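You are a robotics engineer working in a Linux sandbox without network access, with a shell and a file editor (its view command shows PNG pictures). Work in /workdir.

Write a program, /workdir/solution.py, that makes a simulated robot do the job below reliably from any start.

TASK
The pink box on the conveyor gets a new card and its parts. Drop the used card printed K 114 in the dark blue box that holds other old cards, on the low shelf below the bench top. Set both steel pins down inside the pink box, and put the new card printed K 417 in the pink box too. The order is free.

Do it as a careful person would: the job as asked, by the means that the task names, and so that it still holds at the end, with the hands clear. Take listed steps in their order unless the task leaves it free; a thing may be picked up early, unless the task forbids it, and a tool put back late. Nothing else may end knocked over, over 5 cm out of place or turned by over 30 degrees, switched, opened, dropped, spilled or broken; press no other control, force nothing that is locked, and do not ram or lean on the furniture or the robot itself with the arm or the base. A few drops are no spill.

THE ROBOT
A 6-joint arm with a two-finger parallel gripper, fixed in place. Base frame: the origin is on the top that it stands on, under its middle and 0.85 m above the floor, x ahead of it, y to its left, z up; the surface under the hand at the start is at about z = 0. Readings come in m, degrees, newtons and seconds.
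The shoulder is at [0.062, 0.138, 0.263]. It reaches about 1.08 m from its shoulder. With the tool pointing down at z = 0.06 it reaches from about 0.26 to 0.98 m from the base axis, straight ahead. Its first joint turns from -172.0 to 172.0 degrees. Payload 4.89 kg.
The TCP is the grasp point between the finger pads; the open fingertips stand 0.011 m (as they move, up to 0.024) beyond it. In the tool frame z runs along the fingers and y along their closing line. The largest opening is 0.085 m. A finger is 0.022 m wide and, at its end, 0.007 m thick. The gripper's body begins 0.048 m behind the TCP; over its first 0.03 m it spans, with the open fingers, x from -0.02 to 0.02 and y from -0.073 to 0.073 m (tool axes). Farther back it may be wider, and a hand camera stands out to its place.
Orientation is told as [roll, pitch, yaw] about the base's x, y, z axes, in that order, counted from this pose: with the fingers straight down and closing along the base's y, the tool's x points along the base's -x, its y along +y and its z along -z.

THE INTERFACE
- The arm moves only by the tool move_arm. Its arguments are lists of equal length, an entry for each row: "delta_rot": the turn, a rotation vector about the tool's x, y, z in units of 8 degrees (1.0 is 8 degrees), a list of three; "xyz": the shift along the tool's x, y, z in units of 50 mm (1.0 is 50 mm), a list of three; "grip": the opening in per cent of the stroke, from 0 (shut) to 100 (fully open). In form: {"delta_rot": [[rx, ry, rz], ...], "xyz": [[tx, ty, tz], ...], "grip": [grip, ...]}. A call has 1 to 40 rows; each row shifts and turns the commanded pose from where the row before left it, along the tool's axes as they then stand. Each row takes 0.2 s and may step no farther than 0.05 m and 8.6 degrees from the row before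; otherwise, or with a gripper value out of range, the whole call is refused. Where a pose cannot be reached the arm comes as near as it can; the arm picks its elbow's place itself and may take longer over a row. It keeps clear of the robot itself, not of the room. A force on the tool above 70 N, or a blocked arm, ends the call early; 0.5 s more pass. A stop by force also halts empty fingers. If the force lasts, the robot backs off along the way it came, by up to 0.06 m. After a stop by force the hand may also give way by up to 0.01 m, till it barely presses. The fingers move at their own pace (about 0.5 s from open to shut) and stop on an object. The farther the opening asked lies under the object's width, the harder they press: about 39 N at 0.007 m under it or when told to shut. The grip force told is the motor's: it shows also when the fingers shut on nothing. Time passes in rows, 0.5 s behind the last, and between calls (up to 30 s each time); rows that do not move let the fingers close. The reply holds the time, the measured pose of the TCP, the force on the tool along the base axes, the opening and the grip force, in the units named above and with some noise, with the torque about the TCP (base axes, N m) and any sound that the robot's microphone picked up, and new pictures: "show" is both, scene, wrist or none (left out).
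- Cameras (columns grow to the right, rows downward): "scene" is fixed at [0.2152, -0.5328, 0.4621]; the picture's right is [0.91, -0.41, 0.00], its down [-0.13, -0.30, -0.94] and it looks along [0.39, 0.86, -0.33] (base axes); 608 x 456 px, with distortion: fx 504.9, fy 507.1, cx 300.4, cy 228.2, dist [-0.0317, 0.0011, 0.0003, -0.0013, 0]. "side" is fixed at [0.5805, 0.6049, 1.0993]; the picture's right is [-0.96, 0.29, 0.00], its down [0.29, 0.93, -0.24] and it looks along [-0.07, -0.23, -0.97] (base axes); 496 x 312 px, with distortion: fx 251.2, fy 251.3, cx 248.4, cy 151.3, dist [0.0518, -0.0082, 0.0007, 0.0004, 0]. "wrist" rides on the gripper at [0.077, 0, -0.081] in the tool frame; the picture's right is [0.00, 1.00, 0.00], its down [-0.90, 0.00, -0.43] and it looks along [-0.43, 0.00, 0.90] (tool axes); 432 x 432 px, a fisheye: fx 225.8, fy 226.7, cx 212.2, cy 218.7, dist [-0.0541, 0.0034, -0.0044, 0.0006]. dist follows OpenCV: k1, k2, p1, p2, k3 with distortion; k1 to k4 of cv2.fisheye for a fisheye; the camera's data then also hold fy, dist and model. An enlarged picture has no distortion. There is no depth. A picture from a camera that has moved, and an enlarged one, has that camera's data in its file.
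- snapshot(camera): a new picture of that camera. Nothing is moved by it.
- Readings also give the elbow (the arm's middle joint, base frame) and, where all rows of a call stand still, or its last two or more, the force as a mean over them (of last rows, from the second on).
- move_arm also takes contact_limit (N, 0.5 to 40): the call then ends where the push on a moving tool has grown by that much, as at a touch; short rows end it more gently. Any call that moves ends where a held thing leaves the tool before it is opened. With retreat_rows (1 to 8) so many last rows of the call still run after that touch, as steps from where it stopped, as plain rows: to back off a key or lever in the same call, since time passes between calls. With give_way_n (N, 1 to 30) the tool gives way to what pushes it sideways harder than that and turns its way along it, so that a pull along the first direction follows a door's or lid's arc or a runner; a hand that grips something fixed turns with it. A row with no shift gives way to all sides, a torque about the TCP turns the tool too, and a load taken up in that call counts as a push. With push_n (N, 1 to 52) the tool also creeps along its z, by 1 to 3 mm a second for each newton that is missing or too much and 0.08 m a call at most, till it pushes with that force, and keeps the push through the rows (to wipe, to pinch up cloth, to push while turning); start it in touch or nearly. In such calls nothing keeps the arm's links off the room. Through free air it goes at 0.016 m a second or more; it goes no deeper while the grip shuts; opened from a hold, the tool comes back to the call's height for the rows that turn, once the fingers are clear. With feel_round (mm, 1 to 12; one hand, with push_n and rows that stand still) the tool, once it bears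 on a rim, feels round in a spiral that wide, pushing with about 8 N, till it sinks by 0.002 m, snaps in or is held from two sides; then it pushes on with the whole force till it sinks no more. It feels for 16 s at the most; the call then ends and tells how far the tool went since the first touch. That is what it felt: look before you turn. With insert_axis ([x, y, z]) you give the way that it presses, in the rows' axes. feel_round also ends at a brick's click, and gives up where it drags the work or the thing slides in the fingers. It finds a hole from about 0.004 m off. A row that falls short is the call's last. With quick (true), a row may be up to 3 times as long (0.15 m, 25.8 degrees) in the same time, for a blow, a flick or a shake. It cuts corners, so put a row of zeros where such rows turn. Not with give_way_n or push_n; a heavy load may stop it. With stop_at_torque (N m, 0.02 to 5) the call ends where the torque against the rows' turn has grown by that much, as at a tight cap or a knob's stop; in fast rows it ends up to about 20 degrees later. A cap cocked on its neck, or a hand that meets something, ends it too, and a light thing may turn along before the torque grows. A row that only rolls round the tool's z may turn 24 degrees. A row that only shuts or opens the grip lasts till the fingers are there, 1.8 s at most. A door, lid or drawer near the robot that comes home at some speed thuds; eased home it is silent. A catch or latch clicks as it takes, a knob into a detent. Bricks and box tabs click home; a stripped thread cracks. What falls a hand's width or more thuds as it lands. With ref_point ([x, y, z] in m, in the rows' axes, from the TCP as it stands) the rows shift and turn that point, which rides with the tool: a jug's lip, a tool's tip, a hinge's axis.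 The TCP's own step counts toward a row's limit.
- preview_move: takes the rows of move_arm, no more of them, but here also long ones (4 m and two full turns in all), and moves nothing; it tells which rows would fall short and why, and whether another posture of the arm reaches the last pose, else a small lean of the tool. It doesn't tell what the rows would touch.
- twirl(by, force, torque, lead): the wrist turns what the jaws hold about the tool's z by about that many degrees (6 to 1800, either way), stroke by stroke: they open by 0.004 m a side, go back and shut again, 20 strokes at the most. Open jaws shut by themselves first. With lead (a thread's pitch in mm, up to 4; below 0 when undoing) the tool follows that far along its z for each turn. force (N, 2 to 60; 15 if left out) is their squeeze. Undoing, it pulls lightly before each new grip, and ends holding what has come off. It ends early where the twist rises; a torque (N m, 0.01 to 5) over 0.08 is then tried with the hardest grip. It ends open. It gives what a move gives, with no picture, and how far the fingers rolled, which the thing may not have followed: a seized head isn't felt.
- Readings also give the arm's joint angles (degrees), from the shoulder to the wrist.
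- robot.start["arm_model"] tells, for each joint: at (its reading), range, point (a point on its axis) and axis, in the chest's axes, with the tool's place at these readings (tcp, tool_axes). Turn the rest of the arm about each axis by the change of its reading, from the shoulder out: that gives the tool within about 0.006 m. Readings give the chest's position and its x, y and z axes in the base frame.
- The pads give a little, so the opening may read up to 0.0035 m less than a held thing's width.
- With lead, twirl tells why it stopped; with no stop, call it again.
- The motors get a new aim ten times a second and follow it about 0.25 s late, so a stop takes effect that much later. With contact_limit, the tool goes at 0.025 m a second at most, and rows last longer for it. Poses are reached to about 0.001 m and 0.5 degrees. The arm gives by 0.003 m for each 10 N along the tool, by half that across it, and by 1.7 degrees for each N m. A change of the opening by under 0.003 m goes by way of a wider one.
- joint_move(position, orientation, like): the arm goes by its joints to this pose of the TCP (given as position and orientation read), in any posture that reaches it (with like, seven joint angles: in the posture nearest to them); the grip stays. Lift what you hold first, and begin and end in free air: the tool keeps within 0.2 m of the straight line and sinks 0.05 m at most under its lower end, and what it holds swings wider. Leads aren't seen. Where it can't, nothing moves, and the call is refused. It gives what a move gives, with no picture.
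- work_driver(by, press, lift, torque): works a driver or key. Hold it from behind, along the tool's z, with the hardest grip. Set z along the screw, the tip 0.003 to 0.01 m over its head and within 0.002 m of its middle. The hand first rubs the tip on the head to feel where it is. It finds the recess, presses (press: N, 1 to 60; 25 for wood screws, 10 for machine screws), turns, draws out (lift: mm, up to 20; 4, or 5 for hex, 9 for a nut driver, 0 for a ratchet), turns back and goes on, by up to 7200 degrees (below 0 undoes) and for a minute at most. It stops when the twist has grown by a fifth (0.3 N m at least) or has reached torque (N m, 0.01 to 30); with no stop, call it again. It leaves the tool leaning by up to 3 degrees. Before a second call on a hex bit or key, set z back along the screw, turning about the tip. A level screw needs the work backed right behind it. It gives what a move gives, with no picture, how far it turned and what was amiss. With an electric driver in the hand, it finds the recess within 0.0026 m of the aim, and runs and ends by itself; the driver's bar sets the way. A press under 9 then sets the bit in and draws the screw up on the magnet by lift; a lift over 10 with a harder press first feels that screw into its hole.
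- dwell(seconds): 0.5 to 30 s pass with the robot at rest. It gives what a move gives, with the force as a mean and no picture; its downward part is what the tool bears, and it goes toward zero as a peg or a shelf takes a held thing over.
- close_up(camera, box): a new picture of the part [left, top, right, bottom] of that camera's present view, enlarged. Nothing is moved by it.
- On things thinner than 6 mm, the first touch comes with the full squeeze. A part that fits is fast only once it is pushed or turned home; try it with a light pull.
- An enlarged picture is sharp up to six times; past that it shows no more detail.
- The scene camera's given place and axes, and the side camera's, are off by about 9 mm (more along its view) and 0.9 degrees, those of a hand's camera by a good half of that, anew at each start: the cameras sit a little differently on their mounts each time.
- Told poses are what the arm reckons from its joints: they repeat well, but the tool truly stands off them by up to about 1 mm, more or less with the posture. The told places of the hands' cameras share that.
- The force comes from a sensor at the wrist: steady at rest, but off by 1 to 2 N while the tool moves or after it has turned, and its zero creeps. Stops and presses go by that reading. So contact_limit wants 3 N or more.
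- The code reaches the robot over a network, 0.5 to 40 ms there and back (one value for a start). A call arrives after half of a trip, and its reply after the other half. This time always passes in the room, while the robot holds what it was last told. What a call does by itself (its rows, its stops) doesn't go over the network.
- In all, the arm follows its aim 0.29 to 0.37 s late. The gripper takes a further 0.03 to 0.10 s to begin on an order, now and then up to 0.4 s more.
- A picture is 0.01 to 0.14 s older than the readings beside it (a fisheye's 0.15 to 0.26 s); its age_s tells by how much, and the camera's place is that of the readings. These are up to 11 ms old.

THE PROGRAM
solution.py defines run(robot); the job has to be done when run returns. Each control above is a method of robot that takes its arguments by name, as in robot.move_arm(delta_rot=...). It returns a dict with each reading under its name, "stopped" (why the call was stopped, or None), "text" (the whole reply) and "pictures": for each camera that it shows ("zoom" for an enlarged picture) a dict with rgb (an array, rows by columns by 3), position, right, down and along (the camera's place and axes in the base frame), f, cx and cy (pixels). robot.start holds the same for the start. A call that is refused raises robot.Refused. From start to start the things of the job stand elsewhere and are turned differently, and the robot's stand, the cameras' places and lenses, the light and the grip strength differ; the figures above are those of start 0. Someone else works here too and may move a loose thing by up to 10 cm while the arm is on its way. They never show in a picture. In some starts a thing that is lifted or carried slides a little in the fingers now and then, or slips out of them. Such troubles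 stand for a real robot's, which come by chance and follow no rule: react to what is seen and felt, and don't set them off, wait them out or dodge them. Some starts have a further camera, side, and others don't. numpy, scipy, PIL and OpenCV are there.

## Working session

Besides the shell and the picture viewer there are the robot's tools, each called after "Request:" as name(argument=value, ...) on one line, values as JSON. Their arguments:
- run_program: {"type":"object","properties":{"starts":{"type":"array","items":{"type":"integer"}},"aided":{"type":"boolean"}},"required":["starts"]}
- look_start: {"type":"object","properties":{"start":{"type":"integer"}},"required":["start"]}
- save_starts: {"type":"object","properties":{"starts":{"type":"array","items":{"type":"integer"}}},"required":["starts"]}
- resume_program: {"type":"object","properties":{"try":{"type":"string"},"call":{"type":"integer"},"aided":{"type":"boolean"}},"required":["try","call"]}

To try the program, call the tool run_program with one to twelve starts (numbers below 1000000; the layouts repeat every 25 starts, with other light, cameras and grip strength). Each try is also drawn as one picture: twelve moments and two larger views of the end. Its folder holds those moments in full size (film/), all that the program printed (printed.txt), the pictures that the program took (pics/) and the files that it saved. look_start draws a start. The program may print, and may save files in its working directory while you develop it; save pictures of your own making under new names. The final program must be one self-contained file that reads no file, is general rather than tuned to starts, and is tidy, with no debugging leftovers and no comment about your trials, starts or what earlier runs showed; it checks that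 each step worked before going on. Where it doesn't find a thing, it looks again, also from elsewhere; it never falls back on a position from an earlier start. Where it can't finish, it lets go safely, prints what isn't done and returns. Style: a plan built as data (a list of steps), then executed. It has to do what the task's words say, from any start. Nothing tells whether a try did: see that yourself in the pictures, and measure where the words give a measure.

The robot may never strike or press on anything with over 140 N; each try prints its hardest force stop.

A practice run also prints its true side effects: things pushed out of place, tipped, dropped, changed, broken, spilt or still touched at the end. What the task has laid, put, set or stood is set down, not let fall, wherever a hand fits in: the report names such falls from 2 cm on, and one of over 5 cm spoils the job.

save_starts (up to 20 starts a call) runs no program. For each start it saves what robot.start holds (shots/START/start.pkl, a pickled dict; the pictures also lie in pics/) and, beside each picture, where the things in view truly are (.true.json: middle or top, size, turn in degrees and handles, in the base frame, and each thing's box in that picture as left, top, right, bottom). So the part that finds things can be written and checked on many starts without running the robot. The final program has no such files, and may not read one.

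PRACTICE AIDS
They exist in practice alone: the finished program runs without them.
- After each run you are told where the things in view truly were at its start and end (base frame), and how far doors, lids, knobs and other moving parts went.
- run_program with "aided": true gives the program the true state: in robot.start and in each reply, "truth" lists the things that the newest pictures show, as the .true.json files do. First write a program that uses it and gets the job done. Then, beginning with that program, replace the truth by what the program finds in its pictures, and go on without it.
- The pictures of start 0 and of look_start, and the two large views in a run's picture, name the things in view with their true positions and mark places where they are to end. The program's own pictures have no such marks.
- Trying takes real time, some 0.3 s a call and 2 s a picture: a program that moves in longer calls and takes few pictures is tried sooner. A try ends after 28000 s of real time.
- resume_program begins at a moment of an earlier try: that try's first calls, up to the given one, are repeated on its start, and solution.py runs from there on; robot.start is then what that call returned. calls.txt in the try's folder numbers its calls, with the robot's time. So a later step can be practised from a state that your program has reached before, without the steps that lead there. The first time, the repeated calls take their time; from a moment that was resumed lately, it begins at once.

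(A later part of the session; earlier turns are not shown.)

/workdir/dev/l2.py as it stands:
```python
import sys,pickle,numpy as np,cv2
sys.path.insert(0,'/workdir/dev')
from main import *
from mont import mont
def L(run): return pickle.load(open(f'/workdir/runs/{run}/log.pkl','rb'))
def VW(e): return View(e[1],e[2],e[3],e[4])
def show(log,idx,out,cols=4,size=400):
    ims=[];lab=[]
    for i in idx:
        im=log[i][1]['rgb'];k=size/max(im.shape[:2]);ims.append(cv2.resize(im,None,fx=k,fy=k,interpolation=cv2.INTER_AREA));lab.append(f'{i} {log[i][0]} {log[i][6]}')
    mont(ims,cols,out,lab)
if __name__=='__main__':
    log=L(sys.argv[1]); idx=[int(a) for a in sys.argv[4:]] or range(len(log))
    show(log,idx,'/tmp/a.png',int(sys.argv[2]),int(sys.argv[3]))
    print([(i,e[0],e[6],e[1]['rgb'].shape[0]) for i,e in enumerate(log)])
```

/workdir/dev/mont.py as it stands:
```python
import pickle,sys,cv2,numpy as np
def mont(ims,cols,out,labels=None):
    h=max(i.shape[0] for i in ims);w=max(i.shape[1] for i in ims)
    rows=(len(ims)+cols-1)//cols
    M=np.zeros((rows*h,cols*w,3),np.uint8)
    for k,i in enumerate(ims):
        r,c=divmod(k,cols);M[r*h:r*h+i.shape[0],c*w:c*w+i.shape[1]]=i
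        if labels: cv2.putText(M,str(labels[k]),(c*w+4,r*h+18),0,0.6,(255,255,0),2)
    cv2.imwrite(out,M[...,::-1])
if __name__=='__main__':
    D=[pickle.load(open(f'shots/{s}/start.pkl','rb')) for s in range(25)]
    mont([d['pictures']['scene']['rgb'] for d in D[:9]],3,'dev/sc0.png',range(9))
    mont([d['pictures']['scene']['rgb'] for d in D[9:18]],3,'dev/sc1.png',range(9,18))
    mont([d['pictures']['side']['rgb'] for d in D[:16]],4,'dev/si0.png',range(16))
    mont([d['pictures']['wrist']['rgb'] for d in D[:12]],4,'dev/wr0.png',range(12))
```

Request:
run_program(starts=[131,142,143,146,158,159], aided=true)

```text
start 131: the program ran to its end; ended at 223 s after 119 calls; force stops 0; side effects: none; picture: runs/014_start131/film.png
truly, at the start (base frame, m): used card middle [0.195, -0.52, 0.125], turned -90.0 degrees; small plastic box middle [0.387, -0.079, -0.223], turned -141.0 degrees; steel pin middle [0.122, -0.718, 0.027], turned -43.0 degrees; plastic box middle [0.65, -0.05, 0.074], turned -90.0 degrees; steel pin middle [0.119, -0.768, 0.027], turned -38.0 degrees; box card middle [0.28, -0.52, 0.125], turned -90.0 degrees; parts bin middle [0.225, -0.511, 0.063], turned -90.0 degrees
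truly, at the end (base frame, m): used card middle [0.351, -0.086, -0.292], turned -51.0 degrees; small plastic box middle [0.387, -0.079, -0.223], turned -141.0 degrees; steel pin middle [0.634, -0.086, 0.027], turned -44.0 degrees; plastic box middle [0.65, -0.05, 0.074], turned -90.0 degrees; steel pin middle [0.569, -0.085, 0.027], turned -39.0 degrees; box card middle [0.719, -0.05, 0.004], turned -91.0 degrees; right card clip middle [0.562, -0.195, 0.06], turned to -0.0 degrees (shut 0.0, open 12.0); conveyor roller middle [0.655, -0.189, -0.025], turned to 0.0 degrees (shut 0.0, open 360.0); conveyor roller middle [0.655, -0.245, -0.025], turned to 0.0 degrees (shut 0.0, open 360.0); conveyor roller middle [0.655, -0.301, -0.025], turned to 0.0 degrees (shut 0.0, open 360.0); conveyor roller middle [0.655, 0.147, -0.025], turned to 0.0 degrees (shut 0.0, open 360.0); clamp jaw middle [0.957, 0.01, 0.068], slid to 0.0 (shut 0.0, open 0.04); conveyor roller middle [0.655, -0.355, -0.025], turned to 0.0 degrees (shut 0.0, open 360.0); conveyor roller middle [0.655, 0.203, -0.025], turned to 0.0 degrees (shut 0.0, open 360.0); conveyor roller middle [0.655, -0.415, -0.025], turned to 0.0 degrees (shut 0.0, open 360.0); conveyor roller middle [0.655, 0.259, -0.025], turned to 0.0 degrees (shut 0.0, open 360.0)
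truly, parts that move: right card clip turns from 0 (shut) to 12 (open) degrees: -0 at the start, -0 to -0 on the way, -0 at the end; conveyor roller turns from 0 (shut) to 360 (open) degrees: 0 at the start, 0 to 0 on the way, 0 at the end; conveyor roller turns from 0 (shut) to 360 (open) degrees: 0 at the start, 0 to 0 on the way, 0 at the end; conveyor roller turns from 0 (shut) to 360 (open) degrees: 0 at the start, 0 to 0 on the way, 0 at the end; conveyor roller turns from 0 (shut) to 360 (open) degrees: 0 at the start, 0 to 0 on the way, 0 at the end; conveyor roller turns from 0 (shut) to 360 (open) degrees: 0 at the start, 0 to 0 on the way, 0 at the end; conveyor roller turns from 0 (shut) to 360 (open) degrees: 0 at the start, 0 to 0 on the way, 0 at the end; conveyor roller turns from 0 (shut) to 360 (open) degrees: 0 at the start, 0 to 0 on the way, 0 at the end
All steps are done.

start 142: the program ran to its end; ended at 198 s after 124 calls; force stops 0; side effects: none; picture: runs/014_start142/film.png
truly, at the start (base frame, m): used card middle [0.245, -0.32, 0.125], turned -90.0 degrees; small plastic box middle [0.392, 0.127, -0.223], turned -4.0 degrees; steel pin middle [0.112, -0.518, 0.027], turned -43.0 degrees; plastic box middle [0.7, 0.15, 0.074], turned -90.0 degrees; steel pin middle [0.109, -0.568, 0.027], turned -38.0 degrees; box card middle [0.33, -0.32, 0.125], turned -90.0 degrees; right card clip middle [0.612, 0.005, 0.06], turned to -0.0 degrees (shut 0.0, open 12.0)
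truly, at the end (base frame, m): used card middle [0.246, -0.32, 0.125], turned -90.0 degrees; small plastic box middle [0.392, 0.127, -0.223], turned -4.0 degrees; steel pin middle [0.62, 0.113, 0.027], turned -44.0 degrees; plastic box middle [0.7, 0.15, 0.074], turned -90.0 degrees; steel pin middle [0.685, 0.113, 0.027], turned -38.0 degrees; box card middle [0.771, 0.149, 0.004], turned -90.0 degrees; right card clip middle [0.612, 0.005, 0.06], turned to -0.0 degrees (shut 0.0, open 12.0); conveyor roller middle [0.705, 0.011, -0.025], turned to 0.0 degrees (shut 0.0, open 360.0); conveyor roller middle [0.705, -0.045, -0.025], turned to 0.0 degrees (shut 0.0, open 360.0); conveyor roller middle [0.705, -0.101, -0.025], turned to 0.0 degrees (shut 0.0, open 360.0); clamp jaw middle [1.007, 0.209, 0.068], slid to 0.0 (shut 0.0, open 0.04); conveyor roller middle [0.705, -0.155, -0.025], turned to 0.0 degrees (shut 0.0, open 360.0); conveyor roller middle [0.705, 0.403, -0.025], turned to 0.0 degrees (shut 0.0, open 360.0); conveyor roller middle [0.705, -0.215, -0.025], turned to 0.0 degrees (shut 0.0, open 360.0); conveyor roller middle [0.705, 0.459, -0.025], turned to 0.0 degrees (shut 0.0, open 360.0)
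truly, parts that move: right card clip turns from 0 (shut) to 12 (open) degrees: -0 at the start, -0 to -0 on the way, -0 at the end; conveyor roller turns from 0 (shut) to 360 (open) degrees: 0 at the start, 0 to 0 on the way, 0 at the end; conveyor roller turns from 0 (shut) to 360 (open) degrees: 0 at the start, 0 to 0 on the way, 0 at the end; conveyor roller turns from 0 (shut) to 360 (open) degrees: 0 at the start, 0 to 0 on the way, 0 at the end; conveyor roller turns from 0 (shut) to 360 (open) degrees: 0 at the start, 0 to 0 on the way, 0 at the end; conveyor roller turns from 0 (shut) to 360 (open) degrees: 0 at the start, 0 to 0 on the way, 0 at the end; conveyor roller turns from 0 (shut) to 360 (open) degrees: 0 at the start, 0 to 0 on the way, 0 at the end; conveyor roller turns from 0 (shut) to 360 (open) degrees: 0 at the start, 0 to 0 on the way, 0 at the end
drop the used card in the dark blue box: the camera cannot be brought to [0.19 0.08 0.34]
Not done: drop the used card in the dark blue box

start 143: the program ran to its end; ended at 200 s after 109 calls; force stops 0; side effects: none; picture: runs/014_start143/film.png
truly, at the start (base frame, m): used card middle [0.245, -0.47, 0.125], turned -90.0 degrees; small plastic box middle [0.338, -0.099, -0.223], turned 178.0 degrees; steel pin middle [0.176, -0.668, 0.027], turned -43.0 degrees; plastic box middle [0.7, 0.0, 0.074], turned -90.0 degrees; steel pin middle [0.173, -0.718, 0.027], turned -38.0 degrees; box card middle [0.33, -0.47, 0.125], turned -90.0 degrees; parts bin middle [0.275, -0.461, 0.063], turned -90.0 degrees; right card clip middle [0.612, -0.145, 0.06], turned to -0.0 degrees (shut 0.0, open 12.0)
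truly, at the end (base frame, m): used card middle [0.339, -0.099, -0.292], turned -92.0 degrees; small plastic box middle [0.338, -0.099, -0.223], turned 178.0 degrees; steel pin middle [0.173, -0.662, 0.027], turned -26.0 degrees; plastic box middle [0.7, 0.0, 0.074], turned -90.0 degrees; steel pin middle [0.685, -0.037, 0.027], turned -42.0 degrees; box card middle [0.768, 0.0, 0.004], turned -90.0 degrees; parts tray middle [0.202, -0.72, 0.018], turned -90.0 degrees; parts bin middle [0.275, -0.461, 0.063], turned -90.0 degrees; marker pen middle [0.197, -0.875, 0.009], turned -2.0 degrees; rubber stamp middle [0.312, -0.875, 0.039], turned -10.0 degrees; ink pad middle [0.367, -0.808, 0.006], turned -90.0 degrees
truly, parts that move: right card clip turns from 0 (shut) to 12 (open) degrees: -0 at the start, -0 to -0 on the way, -0 at the end; conveyor roller turns from 0 (shut) to 360 (open) degrees: 0 at the start, 0 to 0 on the way, 0 at the end; conveyor roller turns from 0 (shut) to 360 (open) degrees: 0 at the start, 0 to 0 on the way, 0 at the end; conveyor roller turns from 0 (shut) to 360 (open) degrees: 0 at the start, 0 to 0 on the way, 0 at the end; conveyor roller turns from 0 (shut) to 360 (open) degrees: 0 at the start, 0 to 0 on the way, 0 at the end; conveyor roller turns from 0 (shut) to 360 (open) degrees: 0 at the start, 0 to 0 on the way, 0 at the end; conveyor roller turns from 0 (shut) to 360 (open) degrees: 0 at the start, 0 to 0 on the way, 0 at the end; conveyor roller turns from 0 (shut) to 360 (open) degrees: 0 at the start, 0 to 0 on the way, 0 at the end
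slip 108 [0.175, -0.6686, 0.0948] 0.0 20.6
set the second pin in the pink box: the fingers are empty
Not done: set the second pin in the pink box

start 146: the program ran to its end; ended at 233 s after 122 calls; force stops 0; side effects: none; picture: runs/014_start146/film.png
truly, at the start (base frame, m): used card middle [0.245, -0.42, 0.125], turned -90.0 degrees; small plastic box middle [0.358, 0.051, -0.223], turned 17.0 degrees; steel pin middle [0.122, -0.618, 0.027], turned -43.0 degrees; plastic box middle [0.7, 0.05, 0.074], turned -90.0 degrees; steel pin middle [0.119, -0.668, 0.027], turned -38.0 degrees; box card middle [0.33, -0.42, 0.125], turned -90.0 degrees; parts bin middle [0.275, -0.411, 0.063], turned -90.0 degrees; parts tray middle [0.148, -0.67, 0.018], turned -90.0 degrees
truly, at the end (base frame, m): used card middle [0.346, 0.043, -0.292], turned -88.0 degrees; small plastic box middle [0.358, 0.051, -0.223], turned 17.0 degrees; steel pin middle [0.62, 0.014, 0.027], turned -44.0 degrees; plastic box middle [0.7, 0.05, 0.074], turned -90.0 degrees; steel pin middle [0.685, 0.016, 0.027], turned -38.0 degrees; box card middle [0.77, 0.05, 0.004], turned -89.0 degrees; right card clip middle [0.612, -0.095, 0.06], turned to -0.0 degrees (shut 0.0, open 12.0); conveyor roller middle [0.705, -0.089, -0.025], turned to 0.0 degrees (shut 0.0, open 360.0); conveyor roller middle [0.705, -0.145, -0.025], turned to 0.0 degrees (shut 0.0, open 360.0); conveyor roller middle [0.705, -0.201, -0.025], turned to 0.0 degrees (shut 0.0, open 360.0); conveyor roller middle [0.705, 0.247, -0.025], turned to 0.0 degrees (shut 0.0, open 360.0); clamp jaw middle [1.007, 0.11, 0.068], slid to 0.0 (shut 0.0, open 0.04); conveyor roller middle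 [0.705, -0.255, -0.025], turned to 0.0 degrees (shut 0.0, open 360.0); conveyor roller middle [0.705, 0.303, -0.025], turned to 0.0 degrees (shut 0.0, open 360.0); conveyor roller middle [0.705, -0.315, -0.025], turned to 0.0 degrees (shut 0.0, open 360.0); conveyor roller middle [0.705, 0.359, -0.025], turned to 0.0 degrees (shut 0.0, open 360.0)
truly, parts that move: right card clip turns from 0 (shut) to 12 (open) degrees: -0 at the start, -0 to -0 on the way, -0 at the end; conveyor roller turns from 0 (shut) to 360 (open) degrees: 0 at the start, 0 to 0 on the way, 0 at the end; conveyor roller turns from 0 (shut) to 360 (open) degrees: 0 at the start, 0 to 0 on the way, 0 at the end; conveyor roller turns from 0 (shut) to 360 (open) degrees: 0 at the start, 0 to 0 on the way, 0 at the end; conveyor roller turns from 0 (shut) to 360 (open) degrees: 0 at the start, 0 to 0 on the way, 0 at the end; conveyor roller turns from 0 (shut) to 360 (open) degrees: 0 at the start, 0 to 0 on the way, 0 at the end; conveyor roller turns from 0 (shut) to 360 (open) degrees: 0 at the start, 0 to 0 on the way, 0 at the end; conveyor roller turns from 0 (shut) to 360 (open) degrees: 0 at the start, 0 to 0 on the way, 0 at the end
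All steps are done.

start 158: the program ran to its end; ended at 221 s after 122 calls; force stops 0; side effects: none; picture: runs/014_start158/film.png
truly, at the start (base frame, m): used card middle [0.647, -0.3, 0.125], turned -45.0 degrees; small plastic box middle [0.498, 0.106, -0.223], turned 47.0 degrees; steel pin middle [0.78, -0.49, 0.027], turned 2.0 degrees; plastic box middle [0.636, 0.354, 0.074], turned -45.0 degrees; steel pin middle [0.813, -0.528, 0.027], turned 7.0 degrees; box card middle [0.707, -0.24, 0.125], turned -45.0 degrees; parts bin middle [0.662, -0.273, 0.063], turned -45.0 degrees
truly, at the end (base frame, m): used card middle [0.502, 0.086, -0.292], turned -43.0 degrees; small plastic box middle [0.498, 0.106, -0.223], turned 47.0 degrees; steel pin middle [0.648, 0.318, 0.027], turned 1.0 degrees; plastic box middle [0.636, 0.354, 0.074], turned -45.0 degrees; steel pin middle [0.603, 0.272, 0.027], turned 8.0 degrees; box card middle [0.683, 0.403, 0.004], turned -45.0 degrees; right card clip middle [0.677, 0.189, 0.06], turned to -0.0 degrees (shut 0.0, open 12.0); conveyor roller middle [0.738, 0.259, -0.025], turned to 0.0 degrees (shut 0.0, open 360.0); conveyor roller middle [0.778, 0.22, -0.025], turned to 0.0 degrees (shut 0.0, open 360.0); conveyor roller middle [0.817, 0.18, -0.025], turned to 0.0 degrees (shut 0.0, open 360.0); conveyor roller middle [0.5, 0.497, -0.025], turned to 0.0 degrees (shut 0.0, open 360.0); clamp jaw middle [0.811, 0.613, 0.068], slid to 0.0 (shut 0.0, open 0.04); conveyor roller middle [0.856, 0.142, -0.025], turned to 0.0 degrees (shut 0.0, open 360.0); conveyor roller middle [0.461, 0.536, -0.025], turned to 0.0 degrees (shut 0.0, open 360.0); conveyor roller middle [0.898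, 0.099, -0.025], turned to 0.0 degrees (shut 0.0, open 360.0); conveyor roller middle [0.421, 0.576, -0.025], turned to 0.0 degrees (shut 0.0, open 360.0)
truly, parts that move: right card clip turns from 0 (shut) to 12 (open) degrees: -0 at the start, -0 to -0 on the way, -0 at the end; conveyor roller turns from 0 (shut) to 360 (open) degrees: 0 at the start, 0 to 0 on the way, 0 at the end; conveyor roller turns from 0 (shut) to 360 (open) degrees: 0 at the start, 0 to 0 on the way, 0 at the end; conveyor roller turns from 0 (shut) to 360 (open) degrees: 0 at the start, 0 to 0 on the way, 0 at the end; conveyor roller turns from 0 (shut) to 360 (open) degrees: 0 at the start, 0 to 0 on the way, 0 at the end; conveyor roller turns from 0 (shut) to 360 (open) degrees: 0 at the start, 0 to 0 on the way, 0 at the end; conveyor roller turns from 0 (shut) to 360 (open) degrees: 0 at the start, 0 to 0 on the way, 0 at the end; conveyor roller turns from 0 (shut) to 360 (open) degrees: 0 at the start, 0 to 0 on the way, 0 at the end
All steps are done.

start 159: the program ran to its end; ended at 203 s after 109 calls; force stops 0; side effects: none; picture: runs/014_start159/film.png
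truly, at the start (base frame, m): used card middle [0.195, -0.62, 0.125], turned -90.0 degrees; small plastic box middle [0.383, -0.237, -0.223], turned -55.0 degrees; steel pin middle [0.084, -0.818, 0.027], turned -43.0 degrees; plastic box middle [0.65, -0.15, 0.074], turned -90.0 degrees; steel pin middle [0.081, -0.868, 0.027], turned -38.0 degrees; box card middle [0.28, -0.62, 0.125], turned -90.0 degrees; parts bin middle [0.225, -0.611, 0.063], turned -90.0 degrees
truly, at the end (base frame, m): used card middle [0.367, -0.234, -0.292], turned 14.0 degrees; small plastic box middle [0.383, -0.237, -0.223], turned -55.0 degrees; steel pin middle [0.569, -0.186, 0.027], turned -45.0 degrees; plastic box middle [0.65, -0.15, 0.074], turned -90.0 degrees; steel pin middle [0.081, -0.868, 0.027], turned -38.0 degrees; box card middle [0.718, -0.153, 0.004], turned -90.0 degrees; right card clip middle [0.562, -0.295, 0.06], turned to -0.0 degrees (shut 0.0, open 12.0); conveyor roller middle [0.655, -0.289, -0.025], turned to 0.0 degrees (shut 0.0, open 360.0); conveyor roller middle [0.655, -0.345, -0.025], turned to 0.0 degrees (shut 0.0, open 360.0); conveyor roller middle [0.655, -0.401, -0.025], turned to 0.0 degrees (shut 0.0, open 360.0); conveyor roller middle [0.655, 0.047, -0.025], turned to 0.0 degrees (shut 0.0, open 360.0); clamp jaw middle [0.957, -0.09, 0.068], slid to 0.0 (shut 0.0, open 0.04); conveyor roller middle [0.655, -0.455, -0.025], turned to 0.0 degrees (shut 0.0, open 360.0); conveyor roller middle [0.655, 0.103, -0.025], turned to 0.0 degrees (shut 0.0, open 360.0); conveyor roller middle [0.655, -0.515, -0.025], turned to 0.0 degrees (shut 0.0, open 360.0); conveyor roller middle [0.655, 0.159, -0.025], turned to 0.0 degrees (shut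 0.0, open 360.0)
truly, parts that move: right card clip turns from 0 (shut) to 12 (open) degrees: -0 at the start, -0 to -0 on the way, -0 at the end; conveyor roller turns from 0 (shut) to 360 (open) degrees: 0 at the start, 0 to 0 on the way, 0 at the end; conveyor roller turns from 0 (shut) to 360 (open) degrees: 0 at the start, 0 to 0 on the way, 0 at the end; conveyor roller turns from 0 (shut) to 360 (open) degrees: 0 at the start, 0 to 0 on the way, 0 at the end; conveyor roller turns from 0 (shut) to 360 (open) degrees: 0 at the start, 0 to 0 on the way, 0 at the end; conveyor roller turns from 0 (shut) to 360 (open) degrees: 0 at the start, 0 to 0 on the way, 0 at the end; conveyor roller turns from 0 (shut) to 360 (open) degrees: 0 at the start, 0 to 0 on the way, 0 at the end; conveyor roller turns from 0 (shut) to 360 (open) degrees: 0 at the start, 0 to 0 on the way, 0 at the end
slip 82 [0.0846, -0.8178, 0.0948] 0.0 23.6
set the first pin in the pink box: the fingers are empty
set the second pin in the pink box: the pin is not seen in the pink box
Not done: set the first pin in the pink box; set the second pin in the pink box
```

```bash
cd /workdir && for s in 131 142 143 146 158 159; do echo == $s; grep -E "take|dark_blue|left the|standing|route" runs/014_start$s/out.txt | cut -c1-190 | grep -v route; done; grep route runs/014_start131/out.txt runs/014_start158/out.txt | cut -d: -f2; python dev/l2.py 014_start159 6 250 >/dev/null
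```

```text
== 131
  25 match_box ('is_dark_blue', 0.51, 128, ([6.6, -1.8, 74.0], -141.0)) 1.0s
  take 34 63.2 [0.1942, -0.4965, 0.1301, 0.2, 0.3, -90.4] 0.0651 3.0
  38 match_box ('is_dark_blue', 0.34, 130, ([18.6, -19.8, 74.0], -141.0)) 1.9s
  take 55 113.4 [0.2779, -0.5207, 0.1298, 0.2, -0.3, -90.1] 0.0679 3.3
  72 standing_pins [([-0.6, -1.7, -23.0], -43.0), ([0.9, -2.2, -23.0], -38.0)] 0.2s
  76 standing_pins [([0.4, -1.2, -23.0], -43.0)] 0.2s
  take 81 157.7 [0.1213, -0.7183, 0.0451, 0.0, 0.0, -90.1] 0.0191 31.8
  93 standing_pins [([1.1, -1.9, -23.0], -44.0)] 0.6s
  98 standing_pins [([0.6, -2.9, -23.0], -38.0)] 0.2s
  102 standing_pins [([0.6, -2.4, -23.0], -38.0)] 0.2s
  take 107 200.4 [0.1166, -0.7684, 0.0451, 0.0, -0.1, -89.6] 0.0195 32.1
  119 standing_pins [([0.9, -1.4, -23.0], -39.0), ([1.6, -1.9, -23.0], -44.0)] 0.3s
== 142
  25 match_box ('is_dark_blue', 0.46, 86, ([-0.4, -0.8, 74.0], -4.0)) 1.1s
  take 34 61.9 [0.2462, -0.2945, 0.1301, -0.1, -0.3, -89.5] 0.0684 3.2
  take 60 86.4 [0.3362, -0.3209, 0.129, -0.2, 0.1, -91.6] 0.0684 3.5
  77 standing_pins [([0.7, -0.4, -23.0], -38.0), ([-0.8, 0.1, -23.0], -43.0)] 0.2s
  81 standing_pins [([-0.3, 0.6, -23.0], -38.0), ([0.7, 0.6, -23.0], -43.0)] 0.3s
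  take 86 130.8 [0.1097, -0.5675, 0.045, -0.1, -0.4, -89.7] 0.0196 35.0
  98 standing_pins [([-0.2, 0.9, -23.0], -38.0)] 0.6s
  103 standing_pins [([-0.6, -0.4, -23.0], -43.0)] 0.3s
  107 standing_pins [([-0.6, 1.6, -23.0], -43.0)] 0.2s
  take 112 175.1 [0.1138, -0.5173, 0.045, 0.1, -0.1, -90.0] 0.0192 34.4
  124 standing_pins [([-0.2, 0.4, -23.0], -38.0), ([-0.4, 0.4, -23.0], -44.0)] 0.6s
== 143
  25 match_box ('is_dark_blue', 0.82, 88, ([2.6, -0.8, 74.0], 178.0)) 0.9s
  take 34 61.4 [0.2441, -0.4469, 0.1292, 0.1, -0.1, -90.0] 0.0688 3.6
  38 match_box ('is_dark_blue', 0.42, 90, ([-3.4, -6.8, 74.0], 178.0)) 1.2s
  take 55 105.9 [0.3288, -0.4715, 0.1288, -0.3, -0.2, -90.2] 0.0688 3.5
  72 standing_pins [([1.3, -2.9, -23.0], -38.0), ([0.3, -2.4, -23.0], -43.0)] 0.2s
  76 standing_pins [([0.8, -1.9, -23.0], -38.0), ([1.3, -1.4, -23.0], -43.0)] 0.2s
  take 81 148.8 [0.1718, -0.7194, 0.0452, -0.2, 0.1, -90.1] 0.0195 24.7
  93 standing_pins [([2.5, 0.2, -23.0], -42.0)] 0.6s
  98 standing_pins [([-0.2, -2.1, -23.0], -43.0)] 0.2s
  102 standing_pins [([0.3, -1.1, -23.0], -43.0)] 0.2s
  take 107 190.8 [0.1743, -0.6681, 0.0448, -0.1, 0.1, -90.1] 0.0192 24.6
  stop 108 192.7 stopped in row 4: the held thing left the tool; the commanded pose is  [0.175, -0.6686, 0.0948] [0.0, -0.1, -0.3] 0.0 20.6 None
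== 146
  25 match_box ('is_dark_blue', 0.51, 108, ([0.9, -4.6, 74.0], 17.0)) 1.4s
  take 34 64.6 [0.2452, -0.3957, 0.1288, 0.2, -0.2, -90.1] 0.0689 3.1
  38 match_box ('is_dark_blue', 0.15, 108, ([126.9, 34.5, 74.0], 17.0)) 1.4s
  take 58 120.5 [0.3299, -0.4207, 0.1293, -0.3, -0.2, -90.5] 0.0691 3.9
  75 standing_pins [([0.5, -0.9, -23.0], -38.0), ([-1.0, -0.4, -23.0], -43.0)] 0.2s
  79 standing_pins [([1.0, -0.4, -23.0], -38.0), ([2.0, 0.1, -23.0], -43.0)] 0.2s
  take 84 165.0 [0.1192, -0.6692, 0.0447, -0.1, 0.0, -90.0] 0.0197 20.9
  96 standing_pins [([0.8, -1.1, -23.0], -38.0)] 0.6s
  101 standing_pins [([-1.2, 0.2, -23.0], -43.0)] 0.2s
  105 standing_pins [([-0.2, 0.2, -23.0], -43.0)] 0.2s
  take 110 209.7 [0.1222, -0.6174, 0.0459, 0.0, 0.1, -90.0] 0.0192 21.0
  122 standing_pins [([0.2, -1.6, -23.0], -44.0), ([1.3, -1.1, -23.0], -38.0)] 0.6s
== 158
  28 match_box ('is_dark_blue', 0.33, 138, ([2.1, -6.2, 74.0], 47.0)) 1.3s
  take 37 64.5 [0.6303, -0.2844, 0.1292, 0.0, 0.0, -44.2] 0.0679 3.8
  41 match_box ('is_dark_blue', 0.3, 134, ([-2.3, -31.6, 74.0], 47.0)) 1.7s
  take 58 111.9 [0.7079, -0.241, 0.1283, 0.1, 0.0, -44.3] 0.0679 3.7
  75 standing_pins [([0.3, -0.4, -23.0], 2.0), ([0.2, -0.0, -23.0], 7.0)] 0.2s
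  79 standing_pins [([0.8, -0.9, -23.0], 2.0), ([-0.3, -0.5, -23.0], 7.0)] 0.2s
  take 84 154.8 [0.7798, -0.4912, 0.0447, 0.0, -0.3, -44.2] 0.0192 41.1
  96 standing_pins [([0.8, -0.2, -23.0], 1.0)] 0.4s
  101 standing_pins [([0.4, -0.2, -23.0], 7.0)] 0.2s
  105 standing_pins [([1.9, -1.2, -23.0], 7.0)] 0.2s
  take 110 197.1 [0.8133, -0.5301, 0.0449, 0.4, -15.3, -45.9] 0.0195 41.2
  122 standing_pins [([1.3, -0.2, -23.0], 1.0), ([1.4, 0.1, -23.0], 8.0)] 0.6s
== 159
  25 match_box ('is_dark_blue', 0.43, 36, ([-3.7, -0.8, 74.0], -55.0)) 1.1s
  take 34 63.1 [0.1941, -0.5943, 0.13, 0.0, 0.3, -89.7] 0.0685 3.1
  38 match_box ('is_dark_blue', 0.36, 36, ([2.4, -15.8, 74.0], -55.0)) 1.3s
  take 55 114.5 [0.28, -0.6202, 0.1289, 0.0, 0.1, -89.8] 0.0688 3.0
  72 standing_pins [([-0.3, -0.3, -23.0], -43.0), ([0.2, -0.3, -23.0], -38.0)] 0.2s
  76 standing_pins [([-0.8, 0.2, -23.0], -43.0)] 0.1s
  take 81 157.0 [0.0837, -0.8171, 0.0449, -0.4, -0.1, -89.8] 0.0192 29.9
  stop 82 158.9 stopped in row 4: the held thing left the tool; the commanded pose is  [0.0846, -0.8178, 0.0948] [0.0, 0.2, -0.6] 0.0 23.6 None
  88 standing_pins [([0.2, -0.5, -23.0], -44.0), ([0.2, -1.0, -23.0], -38.0)] 0.2s
  92 standing_pins [([-0.3, -0.0, -23.0], -44.0)] 0.2s
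  take 97 181.0 [0.0815, -0.8172, 0.0453, 0.1, 0.4, -90.1] 0.0192 29.8
  109 standing_pins [([-0.6, -0.8, -23.0], -45.0)] 0.6s
  route 36 64.7 [[0.45, -0.45], [0.39, -0.47], [0.34, -0.49], [0.3, -0.5], [0.25, -0.51], [0.21, -0.53], [0.16, -0.54]]
  route 39 68.8 [[0.16, -0.54], [0.16, -0.52], [0.16, -0.49], [0.16, -0.46], [0.16, -0.43], [0.16, -0.39], [0.16, -0.35]]
  route 57 114.9 [[0.47, -0.37], [0.41, -0.3], [0.34, -0.25], [0.28, -0.19], [0.22, -0.13], [0.15, -0.07], [0.08, -0.0]]
  route 60 120.9 [[0.08, 0.0], [0.07, 0.01], [0.05, 0.03], [0.04, 0.04], [0.03, 0.05], [0.01, 0.06], [0.0, 0.07]]
  route 83 159.1 [[0.67, -0.53], [0.59, -0.39], [0.5, -0.28], [0.4, -0.19], [0.3, -0.11], [0.19, -0.05], [0.08, -0.0]]
  route 86 167.4 [[0.08, -0.0], [0.07, -0.0], [0.06, -0.0], [0.06, -0.01], [0.05, -0.01], [0.04, -0.01], [0.04, -0.01]]
  route 109 201.9 [[0.72, -0.53], [0.58, -0.4], [0.45, -0.32], [0.34, -0.25], [0.26, -0.18], [0.18, -0.09], [0.08, -0.0]]
  route 112 210.3 [[0.08, -0.0], [0.07, -0.01], [0.06, -0.03], [0.06, -0.04], [0.05, -0.05], [0.04, -0.07], [0.03, -0.08]]
  route 39 66.0 [[0.44, -0.45], [0.4, -0.47], [0.37, -0.48], [0.33, -0.5], [0.29, -0.51], [0.25, -0.52], [0.21, -0.54]]
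  route 42 70.0 [[0.21, -0.54], [0.18, -0.51], [0.15, -0.48], [0.13, -0.46], [0.1, -0.43], [0.08, -0.4], [0.06, -0.37]]
  route 60 113.4 [[0.47, -0.37], [0.4, -0.3], [0.33, -0.25], [0.27, -0.19], [0.21, -0.13], [0.15, -0.06], [0.08, 0.0]]
  route 63 119.3 [[0.08, -0.0], [0.07, 0.01], [0.05, 0.02], [0.04, 0.04], [0.03, 0.05], [0.01, 0.06], [-0.0, 0.07]]
  route 86 156.2 [[0.7, -0.5], [0.6, -0.37], [0.5, -0.27], [0.39, -0.19], [0.29, -0.11], [0.19, -0.05], [0.08, 0.0]]
  route 89 164.5 [[0.08, 0.0], [0.07, -0.0], [0.06, -0.0], [0.06, -0.01], [0.05, -0.01], [0.04, -0.01], [0.04, -0.01]]
  route 112 198.6 [[0.75, -0.5], [0.55, -0.4], [0.37, -0.35], [0.25, -0.31], [0.19, -0.24], [0.14, -0.14], [0.08, 0.0]]
  route 115 207.5 [[0.08, -0.0], [0.07, -0.01], [0.06, -0.03], [0.06, -0.04], [0.05, -0.05], [0.04, -0.07], [0.03, -0.08]]
```

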